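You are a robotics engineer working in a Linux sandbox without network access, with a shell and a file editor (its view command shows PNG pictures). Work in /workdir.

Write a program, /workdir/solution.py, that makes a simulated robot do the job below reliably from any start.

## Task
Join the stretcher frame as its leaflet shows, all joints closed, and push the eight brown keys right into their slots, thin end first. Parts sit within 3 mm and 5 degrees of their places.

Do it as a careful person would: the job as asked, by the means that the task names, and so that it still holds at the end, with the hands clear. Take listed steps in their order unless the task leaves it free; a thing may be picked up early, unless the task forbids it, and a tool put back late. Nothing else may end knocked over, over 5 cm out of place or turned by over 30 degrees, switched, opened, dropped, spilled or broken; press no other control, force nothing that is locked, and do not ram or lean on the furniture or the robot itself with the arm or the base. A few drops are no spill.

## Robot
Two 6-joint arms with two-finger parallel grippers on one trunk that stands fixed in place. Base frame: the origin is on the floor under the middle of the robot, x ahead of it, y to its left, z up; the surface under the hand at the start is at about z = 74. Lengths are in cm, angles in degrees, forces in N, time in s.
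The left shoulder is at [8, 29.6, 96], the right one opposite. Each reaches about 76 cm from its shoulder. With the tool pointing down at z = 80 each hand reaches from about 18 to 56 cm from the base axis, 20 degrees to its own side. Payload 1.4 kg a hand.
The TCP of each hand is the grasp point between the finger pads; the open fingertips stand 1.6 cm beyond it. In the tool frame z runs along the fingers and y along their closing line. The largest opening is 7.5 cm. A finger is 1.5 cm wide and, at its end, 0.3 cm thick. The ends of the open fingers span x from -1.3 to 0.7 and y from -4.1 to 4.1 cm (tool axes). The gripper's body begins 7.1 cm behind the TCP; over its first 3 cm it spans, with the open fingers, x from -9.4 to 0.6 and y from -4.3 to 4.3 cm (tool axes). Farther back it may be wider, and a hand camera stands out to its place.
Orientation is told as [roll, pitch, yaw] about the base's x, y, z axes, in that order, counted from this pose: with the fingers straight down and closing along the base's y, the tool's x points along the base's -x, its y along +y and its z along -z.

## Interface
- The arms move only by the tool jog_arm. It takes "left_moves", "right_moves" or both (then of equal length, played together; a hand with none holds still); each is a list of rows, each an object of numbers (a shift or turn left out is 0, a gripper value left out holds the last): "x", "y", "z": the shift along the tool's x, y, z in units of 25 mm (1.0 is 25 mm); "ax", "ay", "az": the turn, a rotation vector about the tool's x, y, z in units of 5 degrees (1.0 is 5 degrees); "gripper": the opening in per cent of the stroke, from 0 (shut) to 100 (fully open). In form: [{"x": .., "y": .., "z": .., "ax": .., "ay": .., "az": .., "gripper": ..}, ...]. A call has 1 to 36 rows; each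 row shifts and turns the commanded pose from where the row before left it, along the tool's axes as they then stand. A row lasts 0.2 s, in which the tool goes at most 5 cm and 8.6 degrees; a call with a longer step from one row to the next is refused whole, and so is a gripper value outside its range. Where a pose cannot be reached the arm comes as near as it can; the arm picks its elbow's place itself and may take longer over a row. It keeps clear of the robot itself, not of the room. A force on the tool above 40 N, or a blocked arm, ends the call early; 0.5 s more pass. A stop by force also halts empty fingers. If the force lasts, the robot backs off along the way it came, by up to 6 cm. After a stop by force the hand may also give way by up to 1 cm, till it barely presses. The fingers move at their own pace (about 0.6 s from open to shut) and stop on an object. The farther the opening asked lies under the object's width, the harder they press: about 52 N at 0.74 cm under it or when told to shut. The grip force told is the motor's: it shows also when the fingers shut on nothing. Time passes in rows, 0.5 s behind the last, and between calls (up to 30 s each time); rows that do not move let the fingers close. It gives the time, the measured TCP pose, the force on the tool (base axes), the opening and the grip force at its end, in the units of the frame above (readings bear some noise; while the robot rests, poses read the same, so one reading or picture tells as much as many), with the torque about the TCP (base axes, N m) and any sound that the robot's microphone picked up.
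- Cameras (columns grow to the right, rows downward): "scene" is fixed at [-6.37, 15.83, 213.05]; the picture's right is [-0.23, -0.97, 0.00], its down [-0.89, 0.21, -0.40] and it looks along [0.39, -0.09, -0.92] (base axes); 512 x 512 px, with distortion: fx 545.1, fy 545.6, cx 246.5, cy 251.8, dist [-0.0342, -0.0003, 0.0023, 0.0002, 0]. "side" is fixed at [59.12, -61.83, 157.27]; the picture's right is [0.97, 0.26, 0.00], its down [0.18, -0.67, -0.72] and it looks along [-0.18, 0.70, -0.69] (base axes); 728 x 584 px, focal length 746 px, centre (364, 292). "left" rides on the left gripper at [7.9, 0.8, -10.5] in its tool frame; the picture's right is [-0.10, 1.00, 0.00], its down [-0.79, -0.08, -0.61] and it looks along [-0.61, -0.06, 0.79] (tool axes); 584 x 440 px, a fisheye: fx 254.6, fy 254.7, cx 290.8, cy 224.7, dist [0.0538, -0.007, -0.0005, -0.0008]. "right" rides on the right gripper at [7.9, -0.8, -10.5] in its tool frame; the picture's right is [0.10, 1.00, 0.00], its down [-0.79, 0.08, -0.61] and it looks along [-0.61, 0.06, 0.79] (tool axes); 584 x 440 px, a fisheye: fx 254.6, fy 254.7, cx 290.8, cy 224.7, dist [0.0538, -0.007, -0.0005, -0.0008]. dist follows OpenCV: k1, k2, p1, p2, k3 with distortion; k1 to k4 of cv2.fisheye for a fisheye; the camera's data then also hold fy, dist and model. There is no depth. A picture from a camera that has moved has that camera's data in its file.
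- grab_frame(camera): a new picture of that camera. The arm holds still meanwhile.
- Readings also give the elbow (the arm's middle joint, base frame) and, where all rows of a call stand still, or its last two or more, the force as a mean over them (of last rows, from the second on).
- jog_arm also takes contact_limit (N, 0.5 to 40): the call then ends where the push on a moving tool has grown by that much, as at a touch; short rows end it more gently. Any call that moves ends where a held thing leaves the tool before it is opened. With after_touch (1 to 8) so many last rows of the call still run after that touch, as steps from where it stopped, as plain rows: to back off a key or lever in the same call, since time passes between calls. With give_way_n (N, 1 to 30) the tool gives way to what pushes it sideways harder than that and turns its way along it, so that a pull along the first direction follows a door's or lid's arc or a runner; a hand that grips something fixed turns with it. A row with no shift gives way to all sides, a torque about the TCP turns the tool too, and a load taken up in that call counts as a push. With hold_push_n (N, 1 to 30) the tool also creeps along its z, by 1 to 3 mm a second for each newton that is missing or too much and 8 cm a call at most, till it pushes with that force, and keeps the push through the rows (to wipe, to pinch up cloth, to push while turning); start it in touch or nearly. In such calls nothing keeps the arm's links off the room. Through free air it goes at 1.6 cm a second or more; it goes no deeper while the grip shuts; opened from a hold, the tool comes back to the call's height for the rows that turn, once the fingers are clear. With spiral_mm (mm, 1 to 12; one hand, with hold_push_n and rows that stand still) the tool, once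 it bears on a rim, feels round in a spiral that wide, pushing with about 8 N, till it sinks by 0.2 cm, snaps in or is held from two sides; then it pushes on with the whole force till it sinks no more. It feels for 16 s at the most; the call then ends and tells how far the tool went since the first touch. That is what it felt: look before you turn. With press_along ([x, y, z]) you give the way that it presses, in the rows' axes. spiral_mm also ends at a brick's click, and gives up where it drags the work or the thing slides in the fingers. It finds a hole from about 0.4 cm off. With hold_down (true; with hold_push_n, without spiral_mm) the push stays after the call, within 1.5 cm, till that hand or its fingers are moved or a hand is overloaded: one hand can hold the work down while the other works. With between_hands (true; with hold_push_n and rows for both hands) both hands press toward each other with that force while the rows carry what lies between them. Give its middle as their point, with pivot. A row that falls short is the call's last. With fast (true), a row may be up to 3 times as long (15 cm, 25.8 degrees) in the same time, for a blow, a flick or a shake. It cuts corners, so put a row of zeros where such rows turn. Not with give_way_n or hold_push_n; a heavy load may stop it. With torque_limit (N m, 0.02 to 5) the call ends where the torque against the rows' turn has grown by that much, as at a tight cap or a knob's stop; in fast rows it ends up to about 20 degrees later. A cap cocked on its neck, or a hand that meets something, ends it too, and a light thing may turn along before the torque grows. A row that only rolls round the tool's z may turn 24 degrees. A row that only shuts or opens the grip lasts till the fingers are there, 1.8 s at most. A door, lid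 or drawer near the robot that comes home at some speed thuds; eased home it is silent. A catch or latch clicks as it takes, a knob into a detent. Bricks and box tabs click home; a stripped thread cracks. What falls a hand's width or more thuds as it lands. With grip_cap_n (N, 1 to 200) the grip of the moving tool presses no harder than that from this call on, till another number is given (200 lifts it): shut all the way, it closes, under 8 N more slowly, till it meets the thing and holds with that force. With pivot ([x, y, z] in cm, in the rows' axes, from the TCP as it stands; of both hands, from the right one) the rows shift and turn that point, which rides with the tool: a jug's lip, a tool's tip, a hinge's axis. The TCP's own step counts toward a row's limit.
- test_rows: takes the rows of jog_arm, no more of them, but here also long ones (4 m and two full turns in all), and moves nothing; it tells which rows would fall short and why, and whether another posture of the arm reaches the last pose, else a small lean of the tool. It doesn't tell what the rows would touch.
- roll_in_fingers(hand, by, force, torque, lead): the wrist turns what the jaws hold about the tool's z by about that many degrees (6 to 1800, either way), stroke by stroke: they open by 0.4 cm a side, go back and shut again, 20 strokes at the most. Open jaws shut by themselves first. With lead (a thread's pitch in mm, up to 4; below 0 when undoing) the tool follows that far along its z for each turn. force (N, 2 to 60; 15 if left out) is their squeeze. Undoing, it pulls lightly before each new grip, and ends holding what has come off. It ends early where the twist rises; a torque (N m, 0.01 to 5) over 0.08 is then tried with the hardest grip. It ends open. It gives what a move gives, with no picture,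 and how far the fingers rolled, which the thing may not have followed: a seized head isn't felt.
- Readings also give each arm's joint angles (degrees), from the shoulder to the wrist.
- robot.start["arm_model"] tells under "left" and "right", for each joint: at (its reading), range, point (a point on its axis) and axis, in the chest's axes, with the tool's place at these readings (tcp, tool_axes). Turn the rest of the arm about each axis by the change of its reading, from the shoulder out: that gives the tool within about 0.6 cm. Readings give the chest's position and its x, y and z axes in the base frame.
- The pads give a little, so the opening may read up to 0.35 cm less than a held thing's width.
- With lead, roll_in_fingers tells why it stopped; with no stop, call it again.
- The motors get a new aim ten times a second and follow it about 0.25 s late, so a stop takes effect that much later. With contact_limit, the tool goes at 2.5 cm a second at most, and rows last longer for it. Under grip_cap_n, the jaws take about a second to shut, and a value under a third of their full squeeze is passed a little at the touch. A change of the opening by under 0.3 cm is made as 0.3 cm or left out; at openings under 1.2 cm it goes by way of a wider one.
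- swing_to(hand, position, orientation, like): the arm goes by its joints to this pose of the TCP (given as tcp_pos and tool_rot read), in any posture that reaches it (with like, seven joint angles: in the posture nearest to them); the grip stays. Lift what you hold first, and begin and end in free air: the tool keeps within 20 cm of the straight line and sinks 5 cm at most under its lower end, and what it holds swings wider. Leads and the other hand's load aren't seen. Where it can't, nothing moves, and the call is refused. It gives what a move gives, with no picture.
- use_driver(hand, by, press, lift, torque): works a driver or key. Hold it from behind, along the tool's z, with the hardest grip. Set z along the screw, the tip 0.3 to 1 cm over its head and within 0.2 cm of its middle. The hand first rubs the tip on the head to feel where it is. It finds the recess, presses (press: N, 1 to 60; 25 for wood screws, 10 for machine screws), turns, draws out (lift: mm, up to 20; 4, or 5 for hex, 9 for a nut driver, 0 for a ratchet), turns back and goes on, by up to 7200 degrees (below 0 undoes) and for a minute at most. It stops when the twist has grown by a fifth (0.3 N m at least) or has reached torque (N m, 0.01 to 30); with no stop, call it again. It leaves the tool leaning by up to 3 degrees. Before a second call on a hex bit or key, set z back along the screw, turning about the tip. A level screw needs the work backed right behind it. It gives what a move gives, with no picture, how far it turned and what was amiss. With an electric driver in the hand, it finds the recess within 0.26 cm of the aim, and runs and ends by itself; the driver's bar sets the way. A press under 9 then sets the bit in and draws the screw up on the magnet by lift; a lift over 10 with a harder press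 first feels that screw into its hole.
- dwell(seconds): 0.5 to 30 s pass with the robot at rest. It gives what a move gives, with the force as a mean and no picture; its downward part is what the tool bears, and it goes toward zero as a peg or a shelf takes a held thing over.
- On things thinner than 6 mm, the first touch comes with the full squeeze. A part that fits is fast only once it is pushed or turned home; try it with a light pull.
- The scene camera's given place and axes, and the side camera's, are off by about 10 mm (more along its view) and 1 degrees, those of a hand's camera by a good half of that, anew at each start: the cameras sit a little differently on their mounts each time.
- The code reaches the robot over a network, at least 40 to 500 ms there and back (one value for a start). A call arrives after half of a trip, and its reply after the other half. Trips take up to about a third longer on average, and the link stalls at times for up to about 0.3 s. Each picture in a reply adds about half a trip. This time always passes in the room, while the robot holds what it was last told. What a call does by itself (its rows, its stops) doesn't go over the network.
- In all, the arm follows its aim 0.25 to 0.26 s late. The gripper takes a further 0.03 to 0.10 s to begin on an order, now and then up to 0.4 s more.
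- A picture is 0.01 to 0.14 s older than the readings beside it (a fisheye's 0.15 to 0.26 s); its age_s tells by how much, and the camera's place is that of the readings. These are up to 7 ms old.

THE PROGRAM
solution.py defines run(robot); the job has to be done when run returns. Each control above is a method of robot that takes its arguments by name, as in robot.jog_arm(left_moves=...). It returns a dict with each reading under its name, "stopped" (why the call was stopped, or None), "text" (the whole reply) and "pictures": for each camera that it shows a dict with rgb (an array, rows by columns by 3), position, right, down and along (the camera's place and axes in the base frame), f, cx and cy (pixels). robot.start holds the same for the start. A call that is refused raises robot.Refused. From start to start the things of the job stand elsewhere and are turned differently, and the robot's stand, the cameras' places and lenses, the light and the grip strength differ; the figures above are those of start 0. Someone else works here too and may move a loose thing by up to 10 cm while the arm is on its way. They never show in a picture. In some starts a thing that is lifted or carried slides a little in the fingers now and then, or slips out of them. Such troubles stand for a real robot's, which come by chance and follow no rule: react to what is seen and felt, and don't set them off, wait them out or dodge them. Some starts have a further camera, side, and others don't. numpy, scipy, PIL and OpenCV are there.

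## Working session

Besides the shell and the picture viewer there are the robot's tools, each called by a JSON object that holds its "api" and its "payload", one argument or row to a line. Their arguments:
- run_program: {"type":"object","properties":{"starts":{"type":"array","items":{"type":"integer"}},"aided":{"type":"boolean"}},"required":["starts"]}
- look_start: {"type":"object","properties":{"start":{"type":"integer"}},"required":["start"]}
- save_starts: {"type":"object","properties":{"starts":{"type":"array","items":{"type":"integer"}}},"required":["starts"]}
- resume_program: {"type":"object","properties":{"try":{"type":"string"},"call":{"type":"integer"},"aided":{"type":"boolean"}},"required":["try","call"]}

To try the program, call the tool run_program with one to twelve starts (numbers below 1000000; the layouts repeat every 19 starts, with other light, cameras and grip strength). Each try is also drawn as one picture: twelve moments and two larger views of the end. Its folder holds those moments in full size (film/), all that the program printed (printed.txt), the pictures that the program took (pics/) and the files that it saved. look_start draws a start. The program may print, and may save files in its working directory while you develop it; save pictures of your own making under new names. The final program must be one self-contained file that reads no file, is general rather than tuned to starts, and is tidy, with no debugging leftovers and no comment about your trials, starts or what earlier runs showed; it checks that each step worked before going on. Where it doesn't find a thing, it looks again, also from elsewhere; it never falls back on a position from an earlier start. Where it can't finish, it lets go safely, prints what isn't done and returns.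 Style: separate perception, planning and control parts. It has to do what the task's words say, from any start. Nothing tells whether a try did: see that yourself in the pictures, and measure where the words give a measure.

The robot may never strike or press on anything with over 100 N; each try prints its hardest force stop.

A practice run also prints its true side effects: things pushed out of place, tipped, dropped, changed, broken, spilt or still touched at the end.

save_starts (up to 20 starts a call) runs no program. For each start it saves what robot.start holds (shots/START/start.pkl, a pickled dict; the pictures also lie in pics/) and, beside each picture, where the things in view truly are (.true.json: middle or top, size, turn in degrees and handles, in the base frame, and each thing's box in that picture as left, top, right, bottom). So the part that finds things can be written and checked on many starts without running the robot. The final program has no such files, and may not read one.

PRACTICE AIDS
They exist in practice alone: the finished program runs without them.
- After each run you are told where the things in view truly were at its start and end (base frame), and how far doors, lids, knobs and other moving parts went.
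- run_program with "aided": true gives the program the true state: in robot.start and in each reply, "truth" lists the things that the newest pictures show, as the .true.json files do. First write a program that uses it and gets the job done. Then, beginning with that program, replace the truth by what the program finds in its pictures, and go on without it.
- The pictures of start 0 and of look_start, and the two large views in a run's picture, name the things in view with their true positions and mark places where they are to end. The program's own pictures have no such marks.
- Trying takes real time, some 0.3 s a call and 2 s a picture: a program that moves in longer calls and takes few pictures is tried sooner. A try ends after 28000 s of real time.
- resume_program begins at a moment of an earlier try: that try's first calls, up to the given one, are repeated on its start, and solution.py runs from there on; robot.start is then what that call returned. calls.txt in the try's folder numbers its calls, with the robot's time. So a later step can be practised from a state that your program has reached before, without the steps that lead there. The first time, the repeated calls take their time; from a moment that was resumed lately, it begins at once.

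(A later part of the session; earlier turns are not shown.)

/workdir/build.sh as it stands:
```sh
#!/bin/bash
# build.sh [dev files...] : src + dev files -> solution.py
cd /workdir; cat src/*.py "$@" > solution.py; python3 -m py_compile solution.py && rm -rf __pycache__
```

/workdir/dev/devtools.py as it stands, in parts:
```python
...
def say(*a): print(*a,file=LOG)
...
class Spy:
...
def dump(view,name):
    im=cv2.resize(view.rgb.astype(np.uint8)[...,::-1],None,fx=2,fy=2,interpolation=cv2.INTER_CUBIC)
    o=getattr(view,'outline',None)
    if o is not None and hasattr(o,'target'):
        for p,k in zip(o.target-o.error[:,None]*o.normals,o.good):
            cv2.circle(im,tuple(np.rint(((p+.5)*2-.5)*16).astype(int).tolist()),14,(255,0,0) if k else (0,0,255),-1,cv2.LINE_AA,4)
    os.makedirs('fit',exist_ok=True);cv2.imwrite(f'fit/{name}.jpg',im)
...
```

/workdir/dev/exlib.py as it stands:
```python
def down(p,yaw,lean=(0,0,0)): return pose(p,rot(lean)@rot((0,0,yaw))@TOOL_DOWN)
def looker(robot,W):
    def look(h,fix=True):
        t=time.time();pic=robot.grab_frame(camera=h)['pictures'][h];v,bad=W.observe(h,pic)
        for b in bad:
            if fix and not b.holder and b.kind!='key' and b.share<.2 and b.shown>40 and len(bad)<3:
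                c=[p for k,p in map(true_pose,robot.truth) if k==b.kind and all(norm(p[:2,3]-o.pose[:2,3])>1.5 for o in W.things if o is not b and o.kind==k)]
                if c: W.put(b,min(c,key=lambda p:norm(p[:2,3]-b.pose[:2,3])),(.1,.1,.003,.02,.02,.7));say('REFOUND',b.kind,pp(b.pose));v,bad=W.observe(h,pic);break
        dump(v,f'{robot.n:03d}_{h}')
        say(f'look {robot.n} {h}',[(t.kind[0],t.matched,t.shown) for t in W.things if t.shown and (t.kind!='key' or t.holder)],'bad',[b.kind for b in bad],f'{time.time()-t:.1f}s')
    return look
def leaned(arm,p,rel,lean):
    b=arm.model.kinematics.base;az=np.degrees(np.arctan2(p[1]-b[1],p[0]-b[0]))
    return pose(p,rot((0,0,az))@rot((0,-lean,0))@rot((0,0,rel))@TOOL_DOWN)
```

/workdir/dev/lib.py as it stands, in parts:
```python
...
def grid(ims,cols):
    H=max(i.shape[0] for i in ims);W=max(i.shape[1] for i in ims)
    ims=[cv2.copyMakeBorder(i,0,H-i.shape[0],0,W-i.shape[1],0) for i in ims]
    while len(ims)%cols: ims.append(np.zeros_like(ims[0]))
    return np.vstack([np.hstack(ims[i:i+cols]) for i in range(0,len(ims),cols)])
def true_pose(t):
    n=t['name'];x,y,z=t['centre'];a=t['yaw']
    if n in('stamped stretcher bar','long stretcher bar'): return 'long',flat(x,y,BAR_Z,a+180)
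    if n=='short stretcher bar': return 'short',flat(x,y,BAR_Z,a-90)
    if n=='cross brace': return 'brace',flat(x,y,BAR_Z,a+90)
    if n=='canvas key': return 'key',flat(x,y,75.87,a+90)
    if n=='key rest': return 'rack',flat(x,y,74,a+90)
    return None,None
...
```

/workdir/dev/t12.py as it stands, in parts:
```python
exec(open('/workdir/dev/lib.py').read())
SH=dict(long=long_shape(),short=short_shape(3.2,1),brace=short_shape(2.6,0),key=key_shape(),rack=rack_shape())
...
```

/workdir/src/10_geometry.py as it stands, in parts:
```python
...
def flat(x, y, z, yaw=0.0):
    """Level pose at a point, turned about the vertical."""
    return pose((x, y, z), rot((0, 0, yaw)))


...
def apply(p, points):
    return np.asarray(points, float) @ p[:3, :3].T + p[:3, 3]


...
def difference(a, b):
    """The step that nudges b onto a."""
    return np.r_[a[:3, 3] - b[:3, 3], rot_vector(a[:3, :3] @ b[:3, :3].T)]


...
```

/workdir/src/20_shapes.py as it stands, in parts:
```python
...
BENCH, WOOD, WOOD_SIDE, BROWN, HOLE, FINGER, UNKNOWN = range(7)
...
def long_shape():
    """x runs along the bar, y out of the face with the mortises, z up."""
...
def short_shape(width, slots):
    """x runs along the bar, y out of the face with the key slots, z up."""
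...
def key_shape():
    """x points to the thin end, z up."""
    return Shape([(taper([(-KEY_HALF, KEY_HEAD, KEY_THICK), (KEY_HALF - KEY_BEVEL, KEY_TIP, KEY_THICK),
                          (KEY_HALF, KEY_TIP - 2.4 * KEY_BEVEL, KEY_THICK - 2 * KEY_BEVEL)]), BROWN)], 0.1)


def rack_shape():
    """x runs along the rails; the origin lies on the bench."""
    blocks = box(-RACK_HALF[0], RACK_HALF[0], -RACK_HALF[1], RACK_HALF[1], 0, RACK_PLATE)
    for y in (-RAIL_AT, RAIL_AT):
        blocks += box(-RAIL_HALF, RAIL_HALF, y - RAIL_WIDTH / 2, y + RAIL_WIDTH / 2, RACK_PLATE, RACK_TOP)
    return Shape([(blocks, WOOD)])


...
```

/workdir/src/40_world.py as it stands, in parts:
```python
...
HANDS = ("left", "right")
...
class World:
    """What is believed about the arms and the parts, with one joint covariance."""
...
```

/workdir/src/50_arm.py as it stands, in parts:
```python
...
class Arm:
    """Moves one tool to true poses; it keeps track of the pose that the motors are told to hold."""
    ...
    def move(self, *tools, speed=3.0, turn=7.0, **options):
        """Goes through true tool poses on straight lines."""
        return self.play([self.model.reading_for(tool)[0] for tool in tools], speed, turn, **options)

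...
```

View /workdir/start0/pics/000_scene.png

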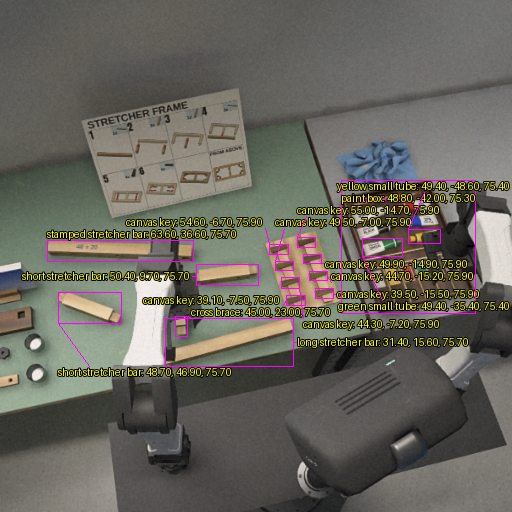

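View /workdir/start0/pics/000_side.png

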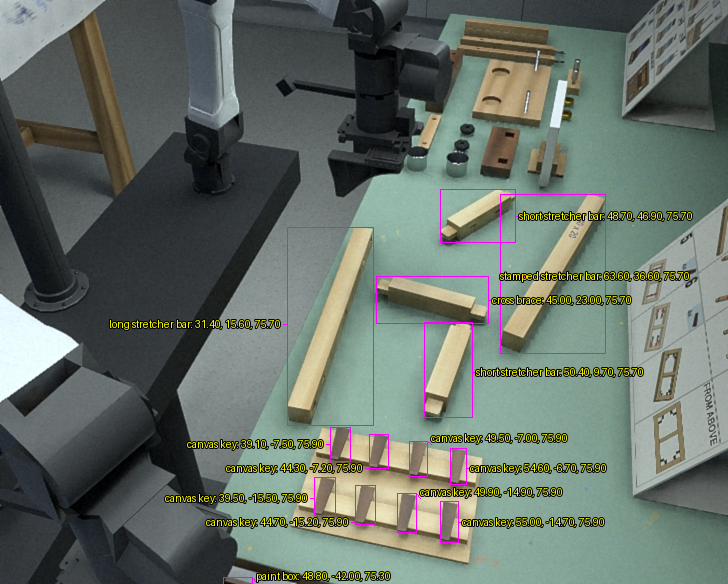

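```bash
cd /workdir && cat > dev/plotlay.py <<'EOF'
import sys;sys.path.insert(0,'/workdir/dev')
from lib import *
SH=dict(long=long_shape(),short=short_shape(3.2,1),brace=short_shape(2.6,0),key=key_shape(),rack=rack_shape())
S=3.6
def px(p): return np.stack([(75-p[...,1])*S,(85-p[...,0])*S],-1)
ims=[]
for n in range(19):
    im=np.full((int(70*S),int(125*S),3),255,np.uint8)
    T={}
    for f in glob.glob(f'/workdir/shots/{n}/pics/*.true.json'):
        for t in (lambda j:j if isinstance(j,list) else j['things'])(json.load(open(f))): T[(t['name'],tuple(t['centre']))]=t
    for x in range(20,90,10): cv2.line(im,(0,int((85-x)*S)),(1000,int((85-x)*S)),(230,230,230))
    for y in range(-50,80,10): cv2.line(im,(int((75-y)*S),0),(int((75-y)*S),1000),(230,230,230) if y else (150,150,150))
    for b in((6,30),(6,-30)):
        for r in (49,64): cv2.circle(im,tuple(px(np.array(b)).astype(int).tolist()),int(r*S),(200,220,255))
    for t in T.values():
        k,p=true_pose(t)
        if k:
            col=dict(long=(0,120,200) if 'stamp' not in t['name'] else (200,0,0),short=(0,160,0),brace=(160,0,160),key=(0,0,100),rack=(180,180,180))[k]
            for c,m in zip(SH[k].corners,SH[k].material):
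                cv2.polylines(im,[cv2.convexHull(px(apply(p,c)).astype(np.int32))],True,col if m!=HOLE else (0,0,255),1 if m!=HOLE else 2)
        else:
            s=np.array(t['size'][:2])/2;p=flat(*t['centre'],t.get('yaw',0))
            c=apply(p,np.array([(s[0],s[1],0),(s[0],-s[1],0),(-s[0],-s[1],0),(-s[0],s[1],0)]))
            cv2.polylines(im,[px(c).astype(np.int32)],True,(90,90,90),1)
    cv2.putText(im,str(n),(5,20),0,.7,(0,0,0),2);cv2.rectangle(im,(0,0),(im.shape[1]-1,im.shape[0]-1),(0,0,0));ims.append(im)
cv2.imwrite('/workdir/pics/layouts.png',grid(ims,4))
EOF
python3 dev/plotlay.py; python3 - <<'EOF'
import json,glob
j=json.load(open(glob.glob('/workdir/shots/3/pics/*scene.true.json')[0]))
print(type(j)); 
for t in (j if isinstance(j,list) else j['things']): 
    if 'key' not in t['name']: print(t)
EOF
```

```text
<class 'dict'>
{'name': 'stamped stretcher bar', 'centre': [54.6, 14.2, 75.7], 'size': [40.0, 3.2, 3.4], 'yaw': -89.0, 'tilt': 0, 'foot_top_z': [74.0, 77.4], 'box': [117, 220, 264, 242]}
{'name': 'long stretcher bar', 'centre': [25.6, 5.6, 75.7], 'size': [40.0, 3.2, 3.4], 'yaw': 88.0, 'tilt': 0, 'foot_top_z': [74.0, 77.4], 'box': [136, 323, 292, 353]}
{'name': 'short stretcher bar', 'centre': [39.2, 13.3, 75.7], 'size': [3.2, 18.0, 3.4], 'yaw': 83.0, 'tilt': 0, 'foot_top_z': [74.0, 77.4], 'box': [178, 253, 201, 319]}
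{'name': 'short stretcher bar', 'centre': [34.6, 39.1, 75.7], 'size': [3.2, 18.0, 3.4], 'yaw': -111.0, 'tilt': 0, 'foot_top_z': [74.0, 77.4], 'box': [71, 265, 111, 322]}
{'name': 'cross brace', 'centre': [55.2, 39.6, 75.7], 'size': [2.6, 18.0, 3.4], 'yaw': -93.0, 'tilt': 0, 'foot_top_z': [74.0, 77.4], 'box': [89, 192, 110, 255]}
{'name': 'paint box', 'centre': [43.8, -47.0, 75.3], 'size': [27.0, 35.6, 2.6], 'yaw': -90.0, 'tilt': 0, 'foot_top_z': [74.0, 76.6], 'box': [363, 216, 464, 350]}
{'name': 'green small tube', 'centre': [44.4, -40.4, 75.4], 'size': [10.6, 3.5, 2.5], 'yaw': -90.0, 'tilt': 7, 'foot_top_z': [73.5, 77.3], 'box': [370, 272, 410, 284]}
{'name': 'yellow small tube', 'centre': [44.4, -53.6, 75.4], 'size': [10.6, 3.5, 2.5], 'yaw': 90.0, 'tilt': 7, 'foot_top_z': [73.5, 77.3], 'box': [419, 276, 452, 283]}
```

View /workdir/pics/layouts.png

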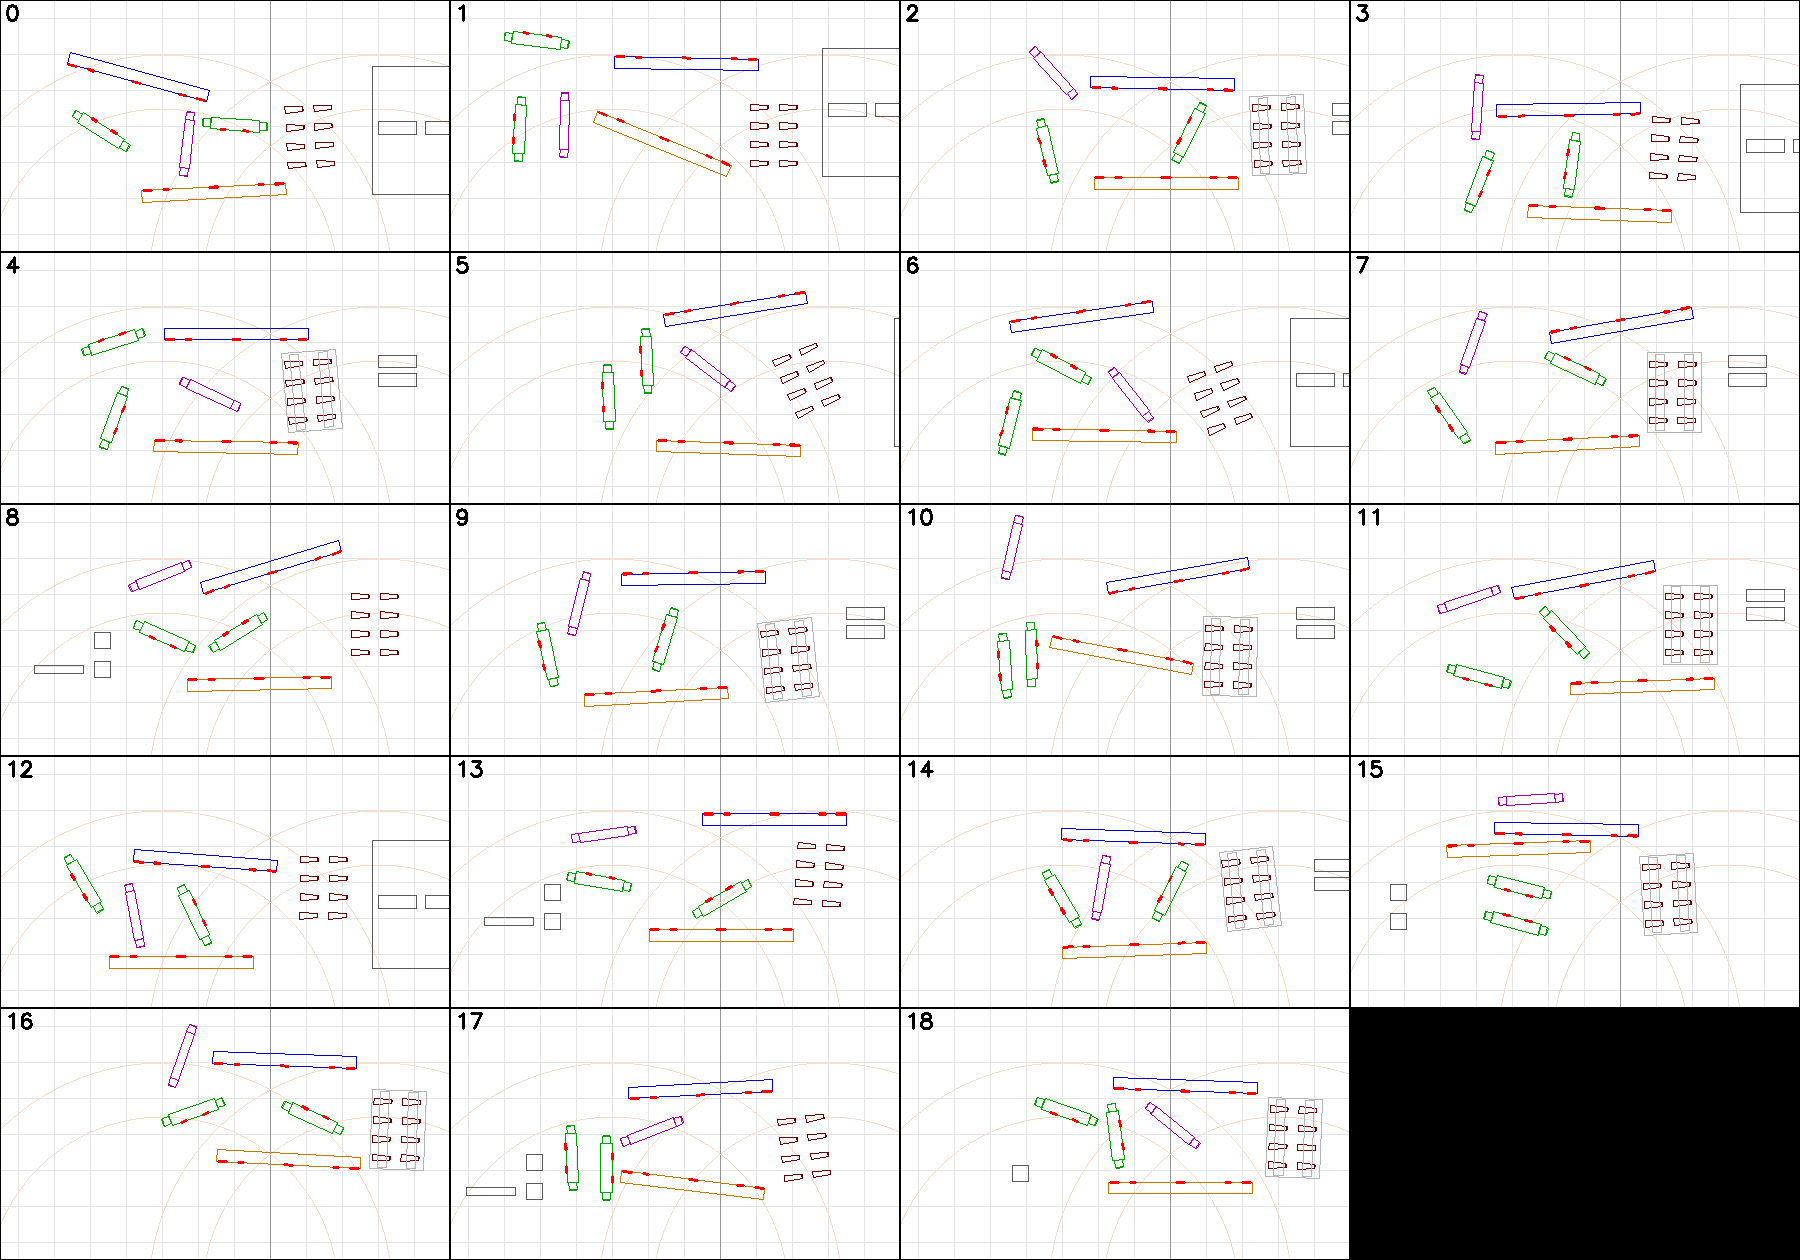

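```bash
cd /workdir && cp -r src src_old && cat > dev/ex16.py <<'EOF'
def run(robot):
    robot=Spy(robot);W=World(robot.start);A={h:Arm(robot,W,h) for h in HANDS};L,R=A['left'],A['right']
    rec=[]
    def snap(h):
        r=robot.grab_frame(camera=h);rec.append((h,robot.last,r))
    def go(a,T):
        a.move(T);say('lead',difference(a.command,a.model.reading))
    go(L,down((18,52,97),0));go(R,down((18,-52,97),0));snap('scene')
    go(L,down((36,28,94),0))
    for p,rel,ln in(((42,24,89),0,0),((48,10,87),40,20),((50,32,87),-60,20),((38,18,85),80,0)):
        go(L,leaned(L,np.array(p),rel,ln));snap('left')
    go(L,down((36,28,96),0));go(L,down((18,52,97),0))
    go(R,down((36,-28,94),0))
    for p,rel,ln in(((42,-18,89),0,0),((46,-14,85),-50,10)):
        go(R,leaned(R,np.array(p),rel,ln));snap('right')
    pickle.dump((robot.start,rec),open('rec.pkl','wb'))
EOF
./build.sh dev/devtools.py dev/exlib.py dev/ex16.py
```

```text
(no output)
```

{"api": "run_program", "payload": {
  "starts": [19,20,21,22,23,24,25,26,27,28],
  "aided": true
}}

```text
start 19: the program ran to its end; ended at 37 s after 19 calls; force stops 0; side effects: none; picture: runs/020_start19/film.png
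truly, at the start (base frame, cm): stamped stretcher bar middle [63.6, 36.6, 75.7], turned -105.0 degrees; long stretcher bar middle [31.4, 15.6, 75.7], turned 93.0 degrees; short stretcher bar middle [50.4, 9.7, 75.7], turned 176.0 degrees; short stretcher bar middle [48.7, 46.9, 75.7], turned -33.0 degrees; cross brace middle [45.0, 23.0, 75.7], turned 84.0 degrees; canvas key middle [39.1, -7.5, 75.9], turned -177.0 degrees; canvas key middle [39.5, -15.5, 75.9], turned -177.0 degrees; canvas key middle [44.3, -7.2, 75.9], turned -177.0 degrees; canvas key middle [44.7, -15.2, 75.9], turned -177.0 degrees; canvas key middle [49.5, -7.0, 75.9], turned -177.0 degrees; canvas key middle [49.9, -14.9, 75.9], turned -177.0 degrees; canvas key middle [54.6, -6.7, 75.9], turned -177.0 degrees; canvas key middle [55.0, -14.7, 75.9], turned -177.0 degrees; paint box middle [48.8, -42.0, 75.3], turned -90.0 degrees; green small tube middle [49.4, -35.4, 75.4], turned -90.0 degrees; yellow small tube middle [49.4, -48.6, 75.4], turned 90.0 degrees
truly, at the end (base frame, cm): stamped stretcher bar middle [63.6, 36.6, 75.7], turned -105.0 degrees; long stretcher bar middle [31.4, 15.6, 75.7], turned 93.0 degrees; short stretcher bar middle [50.4, 9.7, 75.7], turned 176.0 degrees; short stretcher bar middle [48.7, 46.9, 75.7], turned -33.0 degrees; cross brace middle [45.0, 23.0, 75.7], turned 84.0 degrees; canvas key middle [39.1, -7.5, 75.9], turned -177.0 degrees; canvas key middle [39.5, -15.5, 75.9], turned -177.0 degrees; canvas key middle [44.3, -7.2, 75.9], turned -177.0 degrees; canvas key middle [44.7, -15.2, 75.9], turned -177.0 degrees; canvas key middle [49.5, -7.0, 75.9], turned -177.0 degrees; canvas key middle [49.9, -14.9, 75.9], turned -177.0 degrees; canvas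 key middle [54.6, -6.7, 75.9], turned -177.0 degrees; canvas key middle [55.0, -14.7, 75.9], turned -177.0 degrees; key rest middle [47.1, -11.5, 74.8], turned -87.0 degrees; green small tube middle [49.4, -35.4, 75.4], turned -90.0 degrees; black small tube middle [54.6, -35.4, 75.4], turned -90.0 degrees

start 20: the program ran to its end; ended at 35 s after 19 calls; force stops 0; side effects: none; picture: runs/020_start20/film.png
truly, at the start (base frame, cm): stamped stretcher bar middle [67.3, 9.3, 75.7], turned 89.0 degrees; long stretcher bar middle [45.0, 16.0, 75.7], turned 68.0 degrees; short stretcher bar middle [73.8, 50.9, 75.7], turned -7.0 degrees; short stretcher bar middle [49.1, 55.6, 75.7], turned 87.0 degrees; cross brace middle [50.2, 43.2, 75.7], turned 89.0 degrees; canvas key middle [39.6, -10.9, 75.9], turned 180.0 degrees; canvas key middle [39.6, -18.9, 75.9], turned 180.0 degrees; canvas key middle [44.8, -10.9, 75.9], turned 180.0 degrees; canvas key middle [44.8, -18.9, 75.9], turned 180.0 degrees; canvas key middle [50.0, -10.9, 75.9], turned 180.0 degrees; canvas key middle [50.0, -18.9, 75.9], turned 180.0 degrees; canvas key middle [55.2, -10.9, 75.9], turned 180.0 degrees; canvas key middle [55.2, -18.9, 75.9], turned 180.0 degrees; dipper cup middle [39.0, 61.5, 75.7], turned 90.0 degrees; paint box middle [53.8, -42.0, 75.3], turned -90.0 degrees; yellow small tube middle [54.4, -48.5, 75.4], turned 90.0 degrees
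truly, at the end (base frame, cm): stamped stretcher bar middle [67.3, 9.3, 75.7], turned 89.0 degrees; long stretcher bar middle [45.0, 16.0, 75.7], turned 68.0 degrees; short stretcher bar middle [73.8, 50.9, 75.7], turned -7.0 degrees; short stretcher bar middle [49.1, 55.6, 75.7], turned 87.0 degrees; cross brace middle [50.2, 43.2, 75.7], turned 89.0 degrees; canvas key middle [39.6, -10.9, 75.9], turned 180.0 degrees; canvas key middle [39.6, -18.9, 75.9], turned 180.0 degrees; canvas key middle [44.8, -10.9, 75.9], turned 180.0 degrees; canvas key middle [44.8, -18.9, 75.9], turned 180.0 degrees; canvas key middle [50.0, -10.9, 75.9], turned 180.0 degrees; canvas key middle [50.0, -18.9, 75.9], turned 180.0 degrees; canvas key middle [55.2, -10.9, 75.9], turned 180.0 degrees; canvas key middle [55.2, -18.9, 75.9], turned 180.0 degrees; key rest middle [47.4, -15.3, 74.8], turned -90.0 degrees; green small tube middle [54.4, -35.4, 75.4], turned -90.0 degrees; black small tube middle [59.6, -35.4, 75.4], turned -90.0 degrees

start 21: the program ran to its end; ended at 39 s after 19 calls; force stops 0; side effects: none; picture: runs/020_start21/film.png
truly, at the start (base frame, cm): stamped stretcher bar middle [61.9, 2.1, 75.7], turned -91.0 degrees; long stretcher bar middle [34.0, 1.1, 75.7], turned 90.0 degrees; short stretcher bar middle [48.1, -5.4, 75.7], turned 64.0 degrees; short stretcher bar middle [43.1, 34.0, 75.7], turned 103.0 degrees; cross brace middle [64.7, 32.3, 75.7], turned 132.0 degrees; canvas key middle [39.5, -25.9, 75.9], turned -178.0 degrees; canvas key middle [39.7, -33.9, 75.9], turned -178.0 degrees; canvas key middle [44.7, -25.7, 75.9], turned -178.0 degrees; canvas key middle [44.9, -33.7, 75.9], turned -178.0 degrees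; canvas key middle [49.9, -25.6, 75.9], turned -178.0 degrees; canvas key middle [50.1, -33.5, 75.9], turned -178.0 degrees; canvas key middle [55.1, -25.4, 75.9], turned -178.0 degrees; canvas key middle [55.3, -33.4, 75.9], turned -178.0 degrees; key rest middle [47.4, -30.1, 74.8], turned -88.0 degrees; green small tube middle [49.4, -50.4, 75.4], turned -90.0 degrees; black small tube middle [54.6, -50.4, 75.4], turned -90.0 degrees
truly, at the end (base frame, cm): stamped stretcher bar middle [61.9, 2.1, 75.7], turned -91.0 degrees; long stretcher bar middle [34.0, 1.1, 75.7], turned 90.0 degrees; short stretcher bar middle [48.1, -5.4, 75.7], turned 64.0 degrees; short stretcher bar middle [43.1, 34.0, 75.7], turned 103.0 degrees; cross brace middle [64.7, 32.3, 75.7], turned 132.0 degrees; canvas key middle [39.5, -25.9, 75.9], turned -178.0 degrees; canvas key middle [39.7, -33.9, 75.9], turned -178.0 degrees; canvas key middle [44.7, -25.7, 75.9], turned -178.0 degrees; canvas key middle [44.9, -33.7, 75.9], turned -178.0 degrees; canvas key middle [49.9, -25.6, 75.9], turned -178.0 degrees; canvas key middle [50.1, -33.5, 75.9], turned -178.0 degrees; canvas key middle [55.1, -25.4, 75.9], turned -178.0 degrees; canvas key middle [55.3, -33.4, 75.9], turned -178.0 degrees; key rest middle [47.4, -30.1, 74.8], turned -88.0 degrees; dipper cup middle [34.0, 46.5, 75.7], turned 90.0 degrees; head rail middle [34.0, 58.5, 74.6], turned -90.0 degrees

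start 22: the program ran to its end; ended at 45 s after 19 calls; force stops 0; side effects: none; picture: runs/020_start22/film.png
truly, at the start (base frame, cm): stamped stretcher bar middle [54.6, 14.2, 75.7], turned -89.0 degrees; long stretcher bar middle [25.6, 5.6, 75.7], turned 88.0 degrees; short stretcher bar middle [39.2, 13.3, 75.7], turned 83.0 degrees; short stretcher bar middle [34.6, 39.1, 75.7], turned -111.0 degrees; cross brace middle [55.2, 39.6, 75.7], turned -93.0 degrees; canvas key middle [36.1, -10.6, 75.9], turned 177.0 degrees; canvas key middle [35.7, -18.6, 75.9], turned 177.0 degrees; canvas key middle [41.3, -10.9, 75.9], turned 177.0 degrees; canvas key middle [40.9, -18.9, 75.9], turned 177.0 degrees; canvas key middle [46.5, -11.2, 75.9], turned 177.0 degrees; canvas key middle [46.1, -19.2, 75.9], turned 177.0 degrees; canvas key middle [51.7, -11.5, 75.9], turned 177.0 degrees; canvas key middle [51.3, -19.5, 75.9], turned 177.0 degrees; key rest middle [43.7, -15.5, 74.8], turned -93.0 degrees; green small tube middle [44.4, -40.4, 75.4], turned -90.0 degrees; black small tube middle [49.6, -40.4, 75.4], turned -90.0 degrees
truly, at the end (base frame, cm): stamped stretcher bar middle [54.6, 14.2, 75.7], turned -89.0 degrees; long stretcher bar middle [25.6, 5.6, 75.7], turned 88.0 degrees; short stretcher bar middle [39.2, 13.3, 75.7], turned 83.0 degrees; short stretcher bar middle [34.6, 39.1, 75.7], turned -111.0 degrees; cross brace middle [55.2, 39.6, 75.7], turned -93.0 degrees; canvas key middle [36.1, -10.6, 75.9], turned 177.0 degrees; canvas key middle [35.7, -18.6, 75.9], turned 177.0 degrees; canvas key middle [41.3, -10.9, 75.9], turned 177.0 degrees; canvas key middle [40.9, -18.9, 75.9], turned 177.0 degrees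; canvas key middle [46.5, -11.2, 75.9], turned 177.0 degrees; canvas key middle [46.1, -19.2, 75.9], turned 177.0 degrees; canvas key middle [51.7, -11.5, 75.9], turned 177.0 degrees; canvas key middle [51.3, -19.5, 75.9], turned 177.0 degrees; key rest middle [43.7, -15.5, 74.8], turned -93.0 degrees; dipper cup middle [29.0, 56.5, 75.7], turned 90.0 degrees; green small tube middle [44.4, -40.4, 75.4], turned -90.0 degrees

start 23: the program ran to its end; ended at 38 s after 19 calls; force stops 0; side effects: none; picture: runs/020_start23/film.png
truly, at the start (base frame, cm): stamped stretcher bar middle [62.2, 9.4, 75.7], turned -90.0 degrees; long stretcher bar middle [30.7, 12.2, 75.7], turned 89.0 degrees; short stretcher bar middle [38.9, 43.3, 75.7], turned -110.0 degrees; short stretcher bar middle [59.8, 43.6, 75.7], turned 18.0 degrees; cross brace middle [45.5, 16.7, 75.7], turned -25.0 degrees; canvas key middle [38.3, -7.8, 75.9], turned -175.0 degrees; canvas key middle [39.0, -15.8, 75.9], turned -175.0 degrees; canvas key middle [43.5, -7.4, 75.9], turned -175.0 degrees; canvas key middle [44.1, -15.4, 75.9], turned -175.0 degrees; canvas key middle [48.7, -7.0, 75.9], turned -175.0 degrees; canvas key middle [49.3, -15.0, 75.9], turned -175.0 degrees; canvas key middle [53.9, -6.6, 75.9], turned -175.0 degrees; canvas key middle [54.5, -14.5, 75.9], turned -175.0 degrees; paint box middle [48.8, -42.0, 75.3], turned -90.0 degrees; yellow small tube middle [49.4, -48.6, 75.4], turned 90.0 degrees; green small tube middle [49.4, -35.4, 75.4], turned -90.0 degrees
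truly, at the end (base frame, cm): stamped stretcher bar middle [62.2, 9.4, 75.7], turned -90.0 degrees; long stretcher bar middle [30.7, 12.2, 75.7], turned 89.0 degrees; short stretcher bar middle [38.9, 43.3, 75.7], turned -110.0 degrees; short stretcher bar middle [59.8, 43.6, 75.7], turned 18.0 degrees; cross brace middle [45.5, 16.7, 75.7], turned -25.0 degrees; canvas key middle [38.3, -7.8, 75.9], turned -175.0 degrees; canvas key middle [39.0, -15.8, 75.9], turned -175.0 degrees; canvas key middle [43.5, -7.4, 75.9], turned -175.0 degrees; canvas key middle [44.1, -15.4, 75.9], turned -175.0 degrees; canvas key middle [48.7, -7.0, 75.9], turned -175.0 degrees; canvas key middle [49.3, -15.0, 75.9], turned -175.0 degrees; canvas key middle [53.9, -6.6, 75.9], turned -175.0 degrees; canvas key middle [54.5, -14.5, 75.9], turned -175.0 degrees; key rest middle [46.4, -11.6, 74.8], turned -85.0 degrees; green small tube middle [49.4, -35.4, 75.4], turned -90.0 degrees; black small tube middle [54.6, -35.4, 75.4], turned -90.0 degrees

start 24: the program ran to its end; ended at 42 s after 19 calls; force stops 0; side effects: none; picture: runs/020_start24/film.png
truly, at the start (base frame, cm): stamped stretcher bar middle [69.1, -4.3, 75.7], turned 99.0 degrees; long stretcher bar middle [30.4, -2.4, 75.7], turned 88.0 degrees; short stretcher bar middle [54.7, 20.3, 75.7], turned 92.0 degrees; short stretcher bar middle [44.7, 30.9, 75.7], turned 92.0 degrees; cross brace middle [52.6, 3.3, 75.7], turned 142.0 degrees; canvas key middle [40.7, -23.6, 75.9], turned -156.0 degrees; canvas key middle [44.0, -30.9, 75.9], turned -156.0 degrees; canvas key middle [45.5, -21.5, 75.9], turned -156.0 degrees; canvas key middle [48.7, -28.8, 75.9], turned -156.0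 degrees; canvas key middle [50.2, -19.4, 75.9], turned -156.0 degrees; canvas key middle [53.5, -26.7, 75.9], turned -156.0 degrees; canvas key middle [55.0, -17.3, 75.9], turned -156.0 degrees; canvas key middle [58.2, -24.6, 75.9], turned -156.0 degrees; key rest middle [49.7, -24.5, 74.8], turned -66.0 degrees; dipper cup middle [34.0, 41.5, 75.7], turned 90.0 degrees; dipper cup middle [42.0, 41.5, 75.7], turned 90.0 degrees
truly, at the end (base frame, cm): stamped stretcher bar middle [69.1, -4.3, 75.7], turned 99.0 degrees; long stretcher bar middle [30.4, -2.4, 75.7], turned 88.0 degrees; short stretcher bar middle [54.7, 20.3, 75.7], turned 92.0 degrees; short stretcher bar middle [44.7, 30.9, 75.7], turned 92.0 degrees; cross brace middle [52.6, 3.3, 75.7], turned 142.0 degrees; canvas key middle [40.7, -23.6, 75.9], turned -156.0 degrees; canvas key middle [44.0, -30.9, 75.9], turned -156.0 degrees; canvas key middle [45.5, -21.5, 75.9], turned -156.0 degrees; canvas key middle [48.7, -28.8, 75.9], turned -156.0 degrees; canvas key middle [50.2, -19.4, 75.9], turned -156.0 degrees; canvas key middle [53.5, -26.7, 75.9], turned -156.0 degrees; canvas key middle [55.0, -17.3, 75.9], turned -156.0 degrees; canvas key middle [58.2, -24.6, 75.9], turned -156.0 degrees; key rest middle [49.7, -24.5, 74.8], turned -66.0 degrees; head rail middle [34.0, 53.5, 74.6], turned -90.0 degrees; dipper cup middle [34.0, 41.5, 75.7], turned 90.0 degrees

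start 25: the program ran to its end; ended at 36 s after 19 calls; force stops 0; side effects: none; picture: runs/020_start25/film.png
truly, at the start (base frame, cm): stamped stretcher bar middle [66.9, 24.5, 75.7], turned 98.0 degrees; long stretcher bar middle [33.9, 18.3, 75.7], turned 89.0 degrees; short stretcher bar middle [53.2, 30.2, 75.7], turned -28.0 degrees; short stretcher bar middle [37.5, 44.5, 75.7], turned 76.0 degrees; cross brace middle [45.4, 11.0, 75.7], turned -52.0 degrees; canvas key middle [35.9, -13.0, 75.9], turned -159.0 degrees; canvas key middle [38.7, -20.5, 75.9], turned -159.0 degrees; canvas key middle [40.8, -11.2, 75.9], turned -159.0 degrees; canvas key middle [43.6, -18.7, 75.9], turned -159.0 degrees; canvas key middle [45.6, -9.3, 75.9], turned -159.0 degrees; canvas key middle [48.4, -16.8, 75.9], turned -159.0 degrees; canvas key middle [50.5, -7.5, 75.9], turned -159.0 degrees; canvas key middle [53.3, -15.0, 75.9], turned -159.0 degrees; green small tube middle [49.4, -40.4, 75.4], turned -90.0 degrees; paint box middle [48.8, -47.0, 75.3], turned -90.0 degrees; yellow small tube middle [49.4, -53.6, 75.4], turned 90.0 degrees
truly, at the end (base frame, cm): stamped stretcher bar middle [66.9, 24.5, 75.7], turned 98.0 degrees; long stretcher bar middle [33.9, 18.3, 75.7], turned 89.0 degrees; short stretcher bar middle [53.2, 30.2, 75.7], turned -28.0 degrees; short stretcher bar middle [37.5, 44.5, 75.7], turned 76.0 degrees; cross brace middle [45.4, 11.0, 75.7], turned -52.0 degrees; canvas key middle [35.9, -13.0, 75.9], turned -159.0 degrees; canvas key middle [38.7, -20.5, 75.9], turned -159.0 degrees; canvas key middle [40.8, -11.2, 75.9], turned -159.0 degrees; canvas key middle [43.6, -18.7, 75.9], turned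 -159.0 degrees; canvas key middle [45.6, -9.3, 75.9], turned -159.0 degrees; canvas key middle [48.4, -16.8, 75.9], turned -159.0 degrees; canvas key middle [50.5, -7.5, 75.9], turned -159.0 degrees; canvas key middle [53.3, -15.0, 75.9], turned -159.0 degrees; key rest middle [44.8, -14.4, 74.8], turned -69.0 degrees; dipper cup middle [34.0, 56.5, 75.7], turned 90.0 degrees; green small tube middle [49.4, -40.4, 75.4], turned -90.0 degrees

start 26: the program ran to its end; ended at 40 s after 19 calls; force stops 0; side effects: none; picture: runs/020_start26/film.png
truly, at the start (base frame, cm): stamped stretcher bar middle [64.6, -0.4, 75.7], turned 100.0 degrees; long stretcher bar middle [31.4, 14.6, 75.7], turned 93.0 degrees; short stretcher bar middle [39.6, 47.5, 75.7], turned 125.0 degrees; short stretcher bar middle [52.6, 12.4, 75.7], turned -25.0 degrees; cross brace middle [59.8, 40.8, 75.7], turned -109.0 degrees; canvas key middle [38.2, -10.6, 75.9], turned 180.0 degrees; canvas key middle [38.2, -18.6, 75.9], turned 180.0 degrees; canvas key middle [43.4, -10.6, 75.9], turned 180.0 degrees; canvas key middle [43.4, -18.6, 75.9], turned 180.0 degrees; canvas key middle [48.6, -10.7, 75.9], turned 180.0 degrees; canvas key middle [48.6, -18.7, 75.9], turned 180.0 degrees; canvas key middle [53.8, -10.7, 75.9], turned 180.0 degrees; canvas key middle [53.8, -18.7, 75.9], turned 180.0 degrees; key rest middle [46.0, -15.1, 74.8], turned -90.0 degrees; dipper cup middle [34.0, 61.5, 75.7], turned 90.0 degrees; dipper cup middle [42.0, 61.5, 75.7], turned 90.0 degrees
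truly, at the end (base frame, cm): stamped stretcher bar middle [64.6, -0.4, 75.7], turned 100.0 degrees; long stretcher bar middle [31.4, 14.6, 75.7], turned 93.0 degrees; short stretcher bar middle [39.6, 47.5, 75.7], turned 125.0 degrees; short stretcher bar middle [52.6, 12.4, 75.7], turned -25.0 degrees; cross brace middle [59.8, 40.8, 75.7], turned -109.0 degrees; canvas key middle [38.2, -10.6, 75.9], turned 180.0 degrees; canvas key middle [38.2, -18.6, 75.9], turned 180.0 degrees; canvas key middle [43.4, -10.6, 75.9], turned 180.0 degrees; canvas key middle [43.4, -18.6, 75.9], turned 180.0 degrees; canvas key middle [48.6, -10.7, 75.9], turned 180.0 degrees; canvas key middle [48.6, -18.7, 75.9], turned 180.0 degrees; canvas key middle [53.8, -10.7, 75.9], turned 180.0 degrees; canvas key middle [53.8, -18.7, 75.9], turned 180.0 degrees; key rest middle [46.0, -15.1, 74.8], turned -90.0 degrees; green small tube middle [49.4, -35.4, 75.4], turned -90.0 degrees; black small tube middle [54.6, -35.4, 75.4], turned -90.0 degrees

start 27: the program ran to its end; ended at 39 s after 19 calls; force stops 0; side effects: none; picture: runs/020_start27/film.png
truly, at the start (base frame, cm): stamped stretcher bar middle [67.5, -0.3, 75.7], turned -73.0 degrees; long stretcher bar middle [35.0, 3.0, 75.7], turned 91.0 degrees; short stretcher bar middle [48.1, 29.3, 75.7], turned 157.0 degrees; short stretcher bar middle [49.3, 8.8, 75.7], turned 31.0 degrees; cross brace middle [65.0, 30.5, 75.7], turned 22.0 degrees; canvas key middle [43.7, -25.1, 75.9], turned 180.0 degrees; canvas key middle [43.7, -33.1, 75.9], turned -180.0 degrees; canvas key middle [48.9, -25.1, 75.9], turned 180.0 degrees; canvas key middle [48.9, -33.1, 75.9], turned -180.0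 degrees; canvas key middle [54.1, -25.1, 75.9], turned 180.0 degrees; canvas key middle [54.1, -33.1, 75.9], turned -180.0 degrees; canvas key middle [59.3, -25.1, 75.9], turned 180.0 degrees; canvas key middle [59.3, -33.1, 75.9], turned -180.0 degrees; dipper cup middle [39.0, 46.5, 75.7], turned 90.0 degrees; dipper cup middle [47.0, 46.5, 75.7], turned 90.0 degrees; head rail middle [39.0, 58.5, 74.6], turned -90.0 degrees
truly, at the end (base frame, cm): stamped stretcher bar middle [67.5, -0.3, 75.7], turned -73.0 degrees; long stretcher bar middle [35.0, 3.0, 75.7], turned 91.0 degrees; short stretcher bar middle [48.1, 29.3, 75.7], turned 157.0 degrees; short stretcher bar middle [49.3, 8.8, 75.7], turned 31.0 degrees; cross brace middle [65.0, 30.5, 75.7], turned 22.0 degrees; canvas key middle [43.7, -25.1, 75.9], turned 180.0 degrees; canvas key middle [43.7, -33.1, 75.9], turned -180.0 degrees; canvas key middle [48.9, -25.1, 75.9], turned 180.0 degrees; canvas key middle [48.9, -33.1, 75.9], turned -180.0 degrees; canvas key middle [54.1, -25.1, 75.9], turned 180.0 degrees; canvas key middle [54.1, -33.1, 75.9], turned -180.0 degrees; canvas key middle [59.3, -25.1, 75.9], turned 180.0 degrees; canvas key middle [59.3, -33.1, 75.9], turned -180.0 degrees; key rest middle [51.5, -29.5, 74.8], turned -90.0 degrees; dipper cup middle [39.0, 46.5, 75.7], turned 90.0 degrees; head rail middle [39.0, 58.5, 74.6], turned -90.0 degrees

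start 28: the program ran to its end; ended at 44 s after 19 calls; force stops 0; side effects: none; picture: runs/020_start28/film.png
truly, at the start (base frame, cm): stamped stretcher bar middle [64.3, 7.3, 75.7], turned 91.0 degrees; long stretcher bar middle [31.5, 17.7, 75.7], turned 93.0 degrees; short stretcher bar middle [47.3, 15.2, 75.7], turned 73.0 degrees; short stretcher bar middle [43.2, 47.9, 75.7], turned 102.0 degrees; cross brace middle [57.3, 39.2, 75.7], turned 76.0 degrees; canvas key middle [33.5, -15.3, 75.9], turned -174.0 degrees; canvas key middle [34.4, -23.3, 75.9], turned -174.0 degrees; canvas key middle [38.7, -14.8, 75.9], turned -174.0 degrees; canvas key middle [39.5, -22.8, 75.9], turned -174.0 degrees; canvas key middle [43.9, -14.3, 75.9], turned -174.0 degrees; canvas key middle [44.7, -22.2, 75.9], turned -174.0 degrees; canvas key middle [49.1, -13.7, 75.9], turned -174.0 degrees; canvas key middle [49.9, -21.7, 75.9], turned -174.0 degrees; paint box middle [48.8, -47.0, 75.3], turned -90.0 degrees; green small tube middle [49.4, -40.4, 75.4], turned -90.0 degrees; yellow small tube middle [49.4, -53.6, 75.4], turned 90.0 degrees
truly, at the end (base frame, cm): stamped stretcher bar middle [64.3, 7.3, 75.7], turned 91.0 degrees; long stretcher bar middle [31.5, 17.7, 75.7], turned 93.0 degrees; short stretcher bar middle [47.3, 15.2, 75.7], turned 73.0 degrees; short stretcher bar middle [43.2, 47.9, 75.7], turned 102.0 degrees; cross brace middle [57.3, 39.2, 75.7], turned 76.0 degrees; canvas key middle [33.5, -15.3, 75.9], turned -174.0 degrees; canvas key middle [34.4, -23.3, 75.9], turned -174.0 degrees; canvas key middle [38.7, -14.8, 75.9], turned -174.0 degrees; canvas key middle [39.5, -22.8, 75.9], turned -174.0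 degrees; canvas key middle [43.9, -14.3, 75.9], turned -174.0 degrees; canvas key middle [44.7, -22.2, 75.9], turned -174.0 degrees; canvas key middle [49.1, -13.7, 75.9], turned -174.0 degrees; canvas key middle [49.9, -21.7, 75.9], turned -174.0 degrees; key rest middle [41.7, -19.0, 74.8], turned -84.0 degrees; dipper cup middle [34.0, 56.5, 75.7], turned 90.0 degrees; green small tube middle [49.4, -40.4, 75.4], turned -90.0 degrees
```

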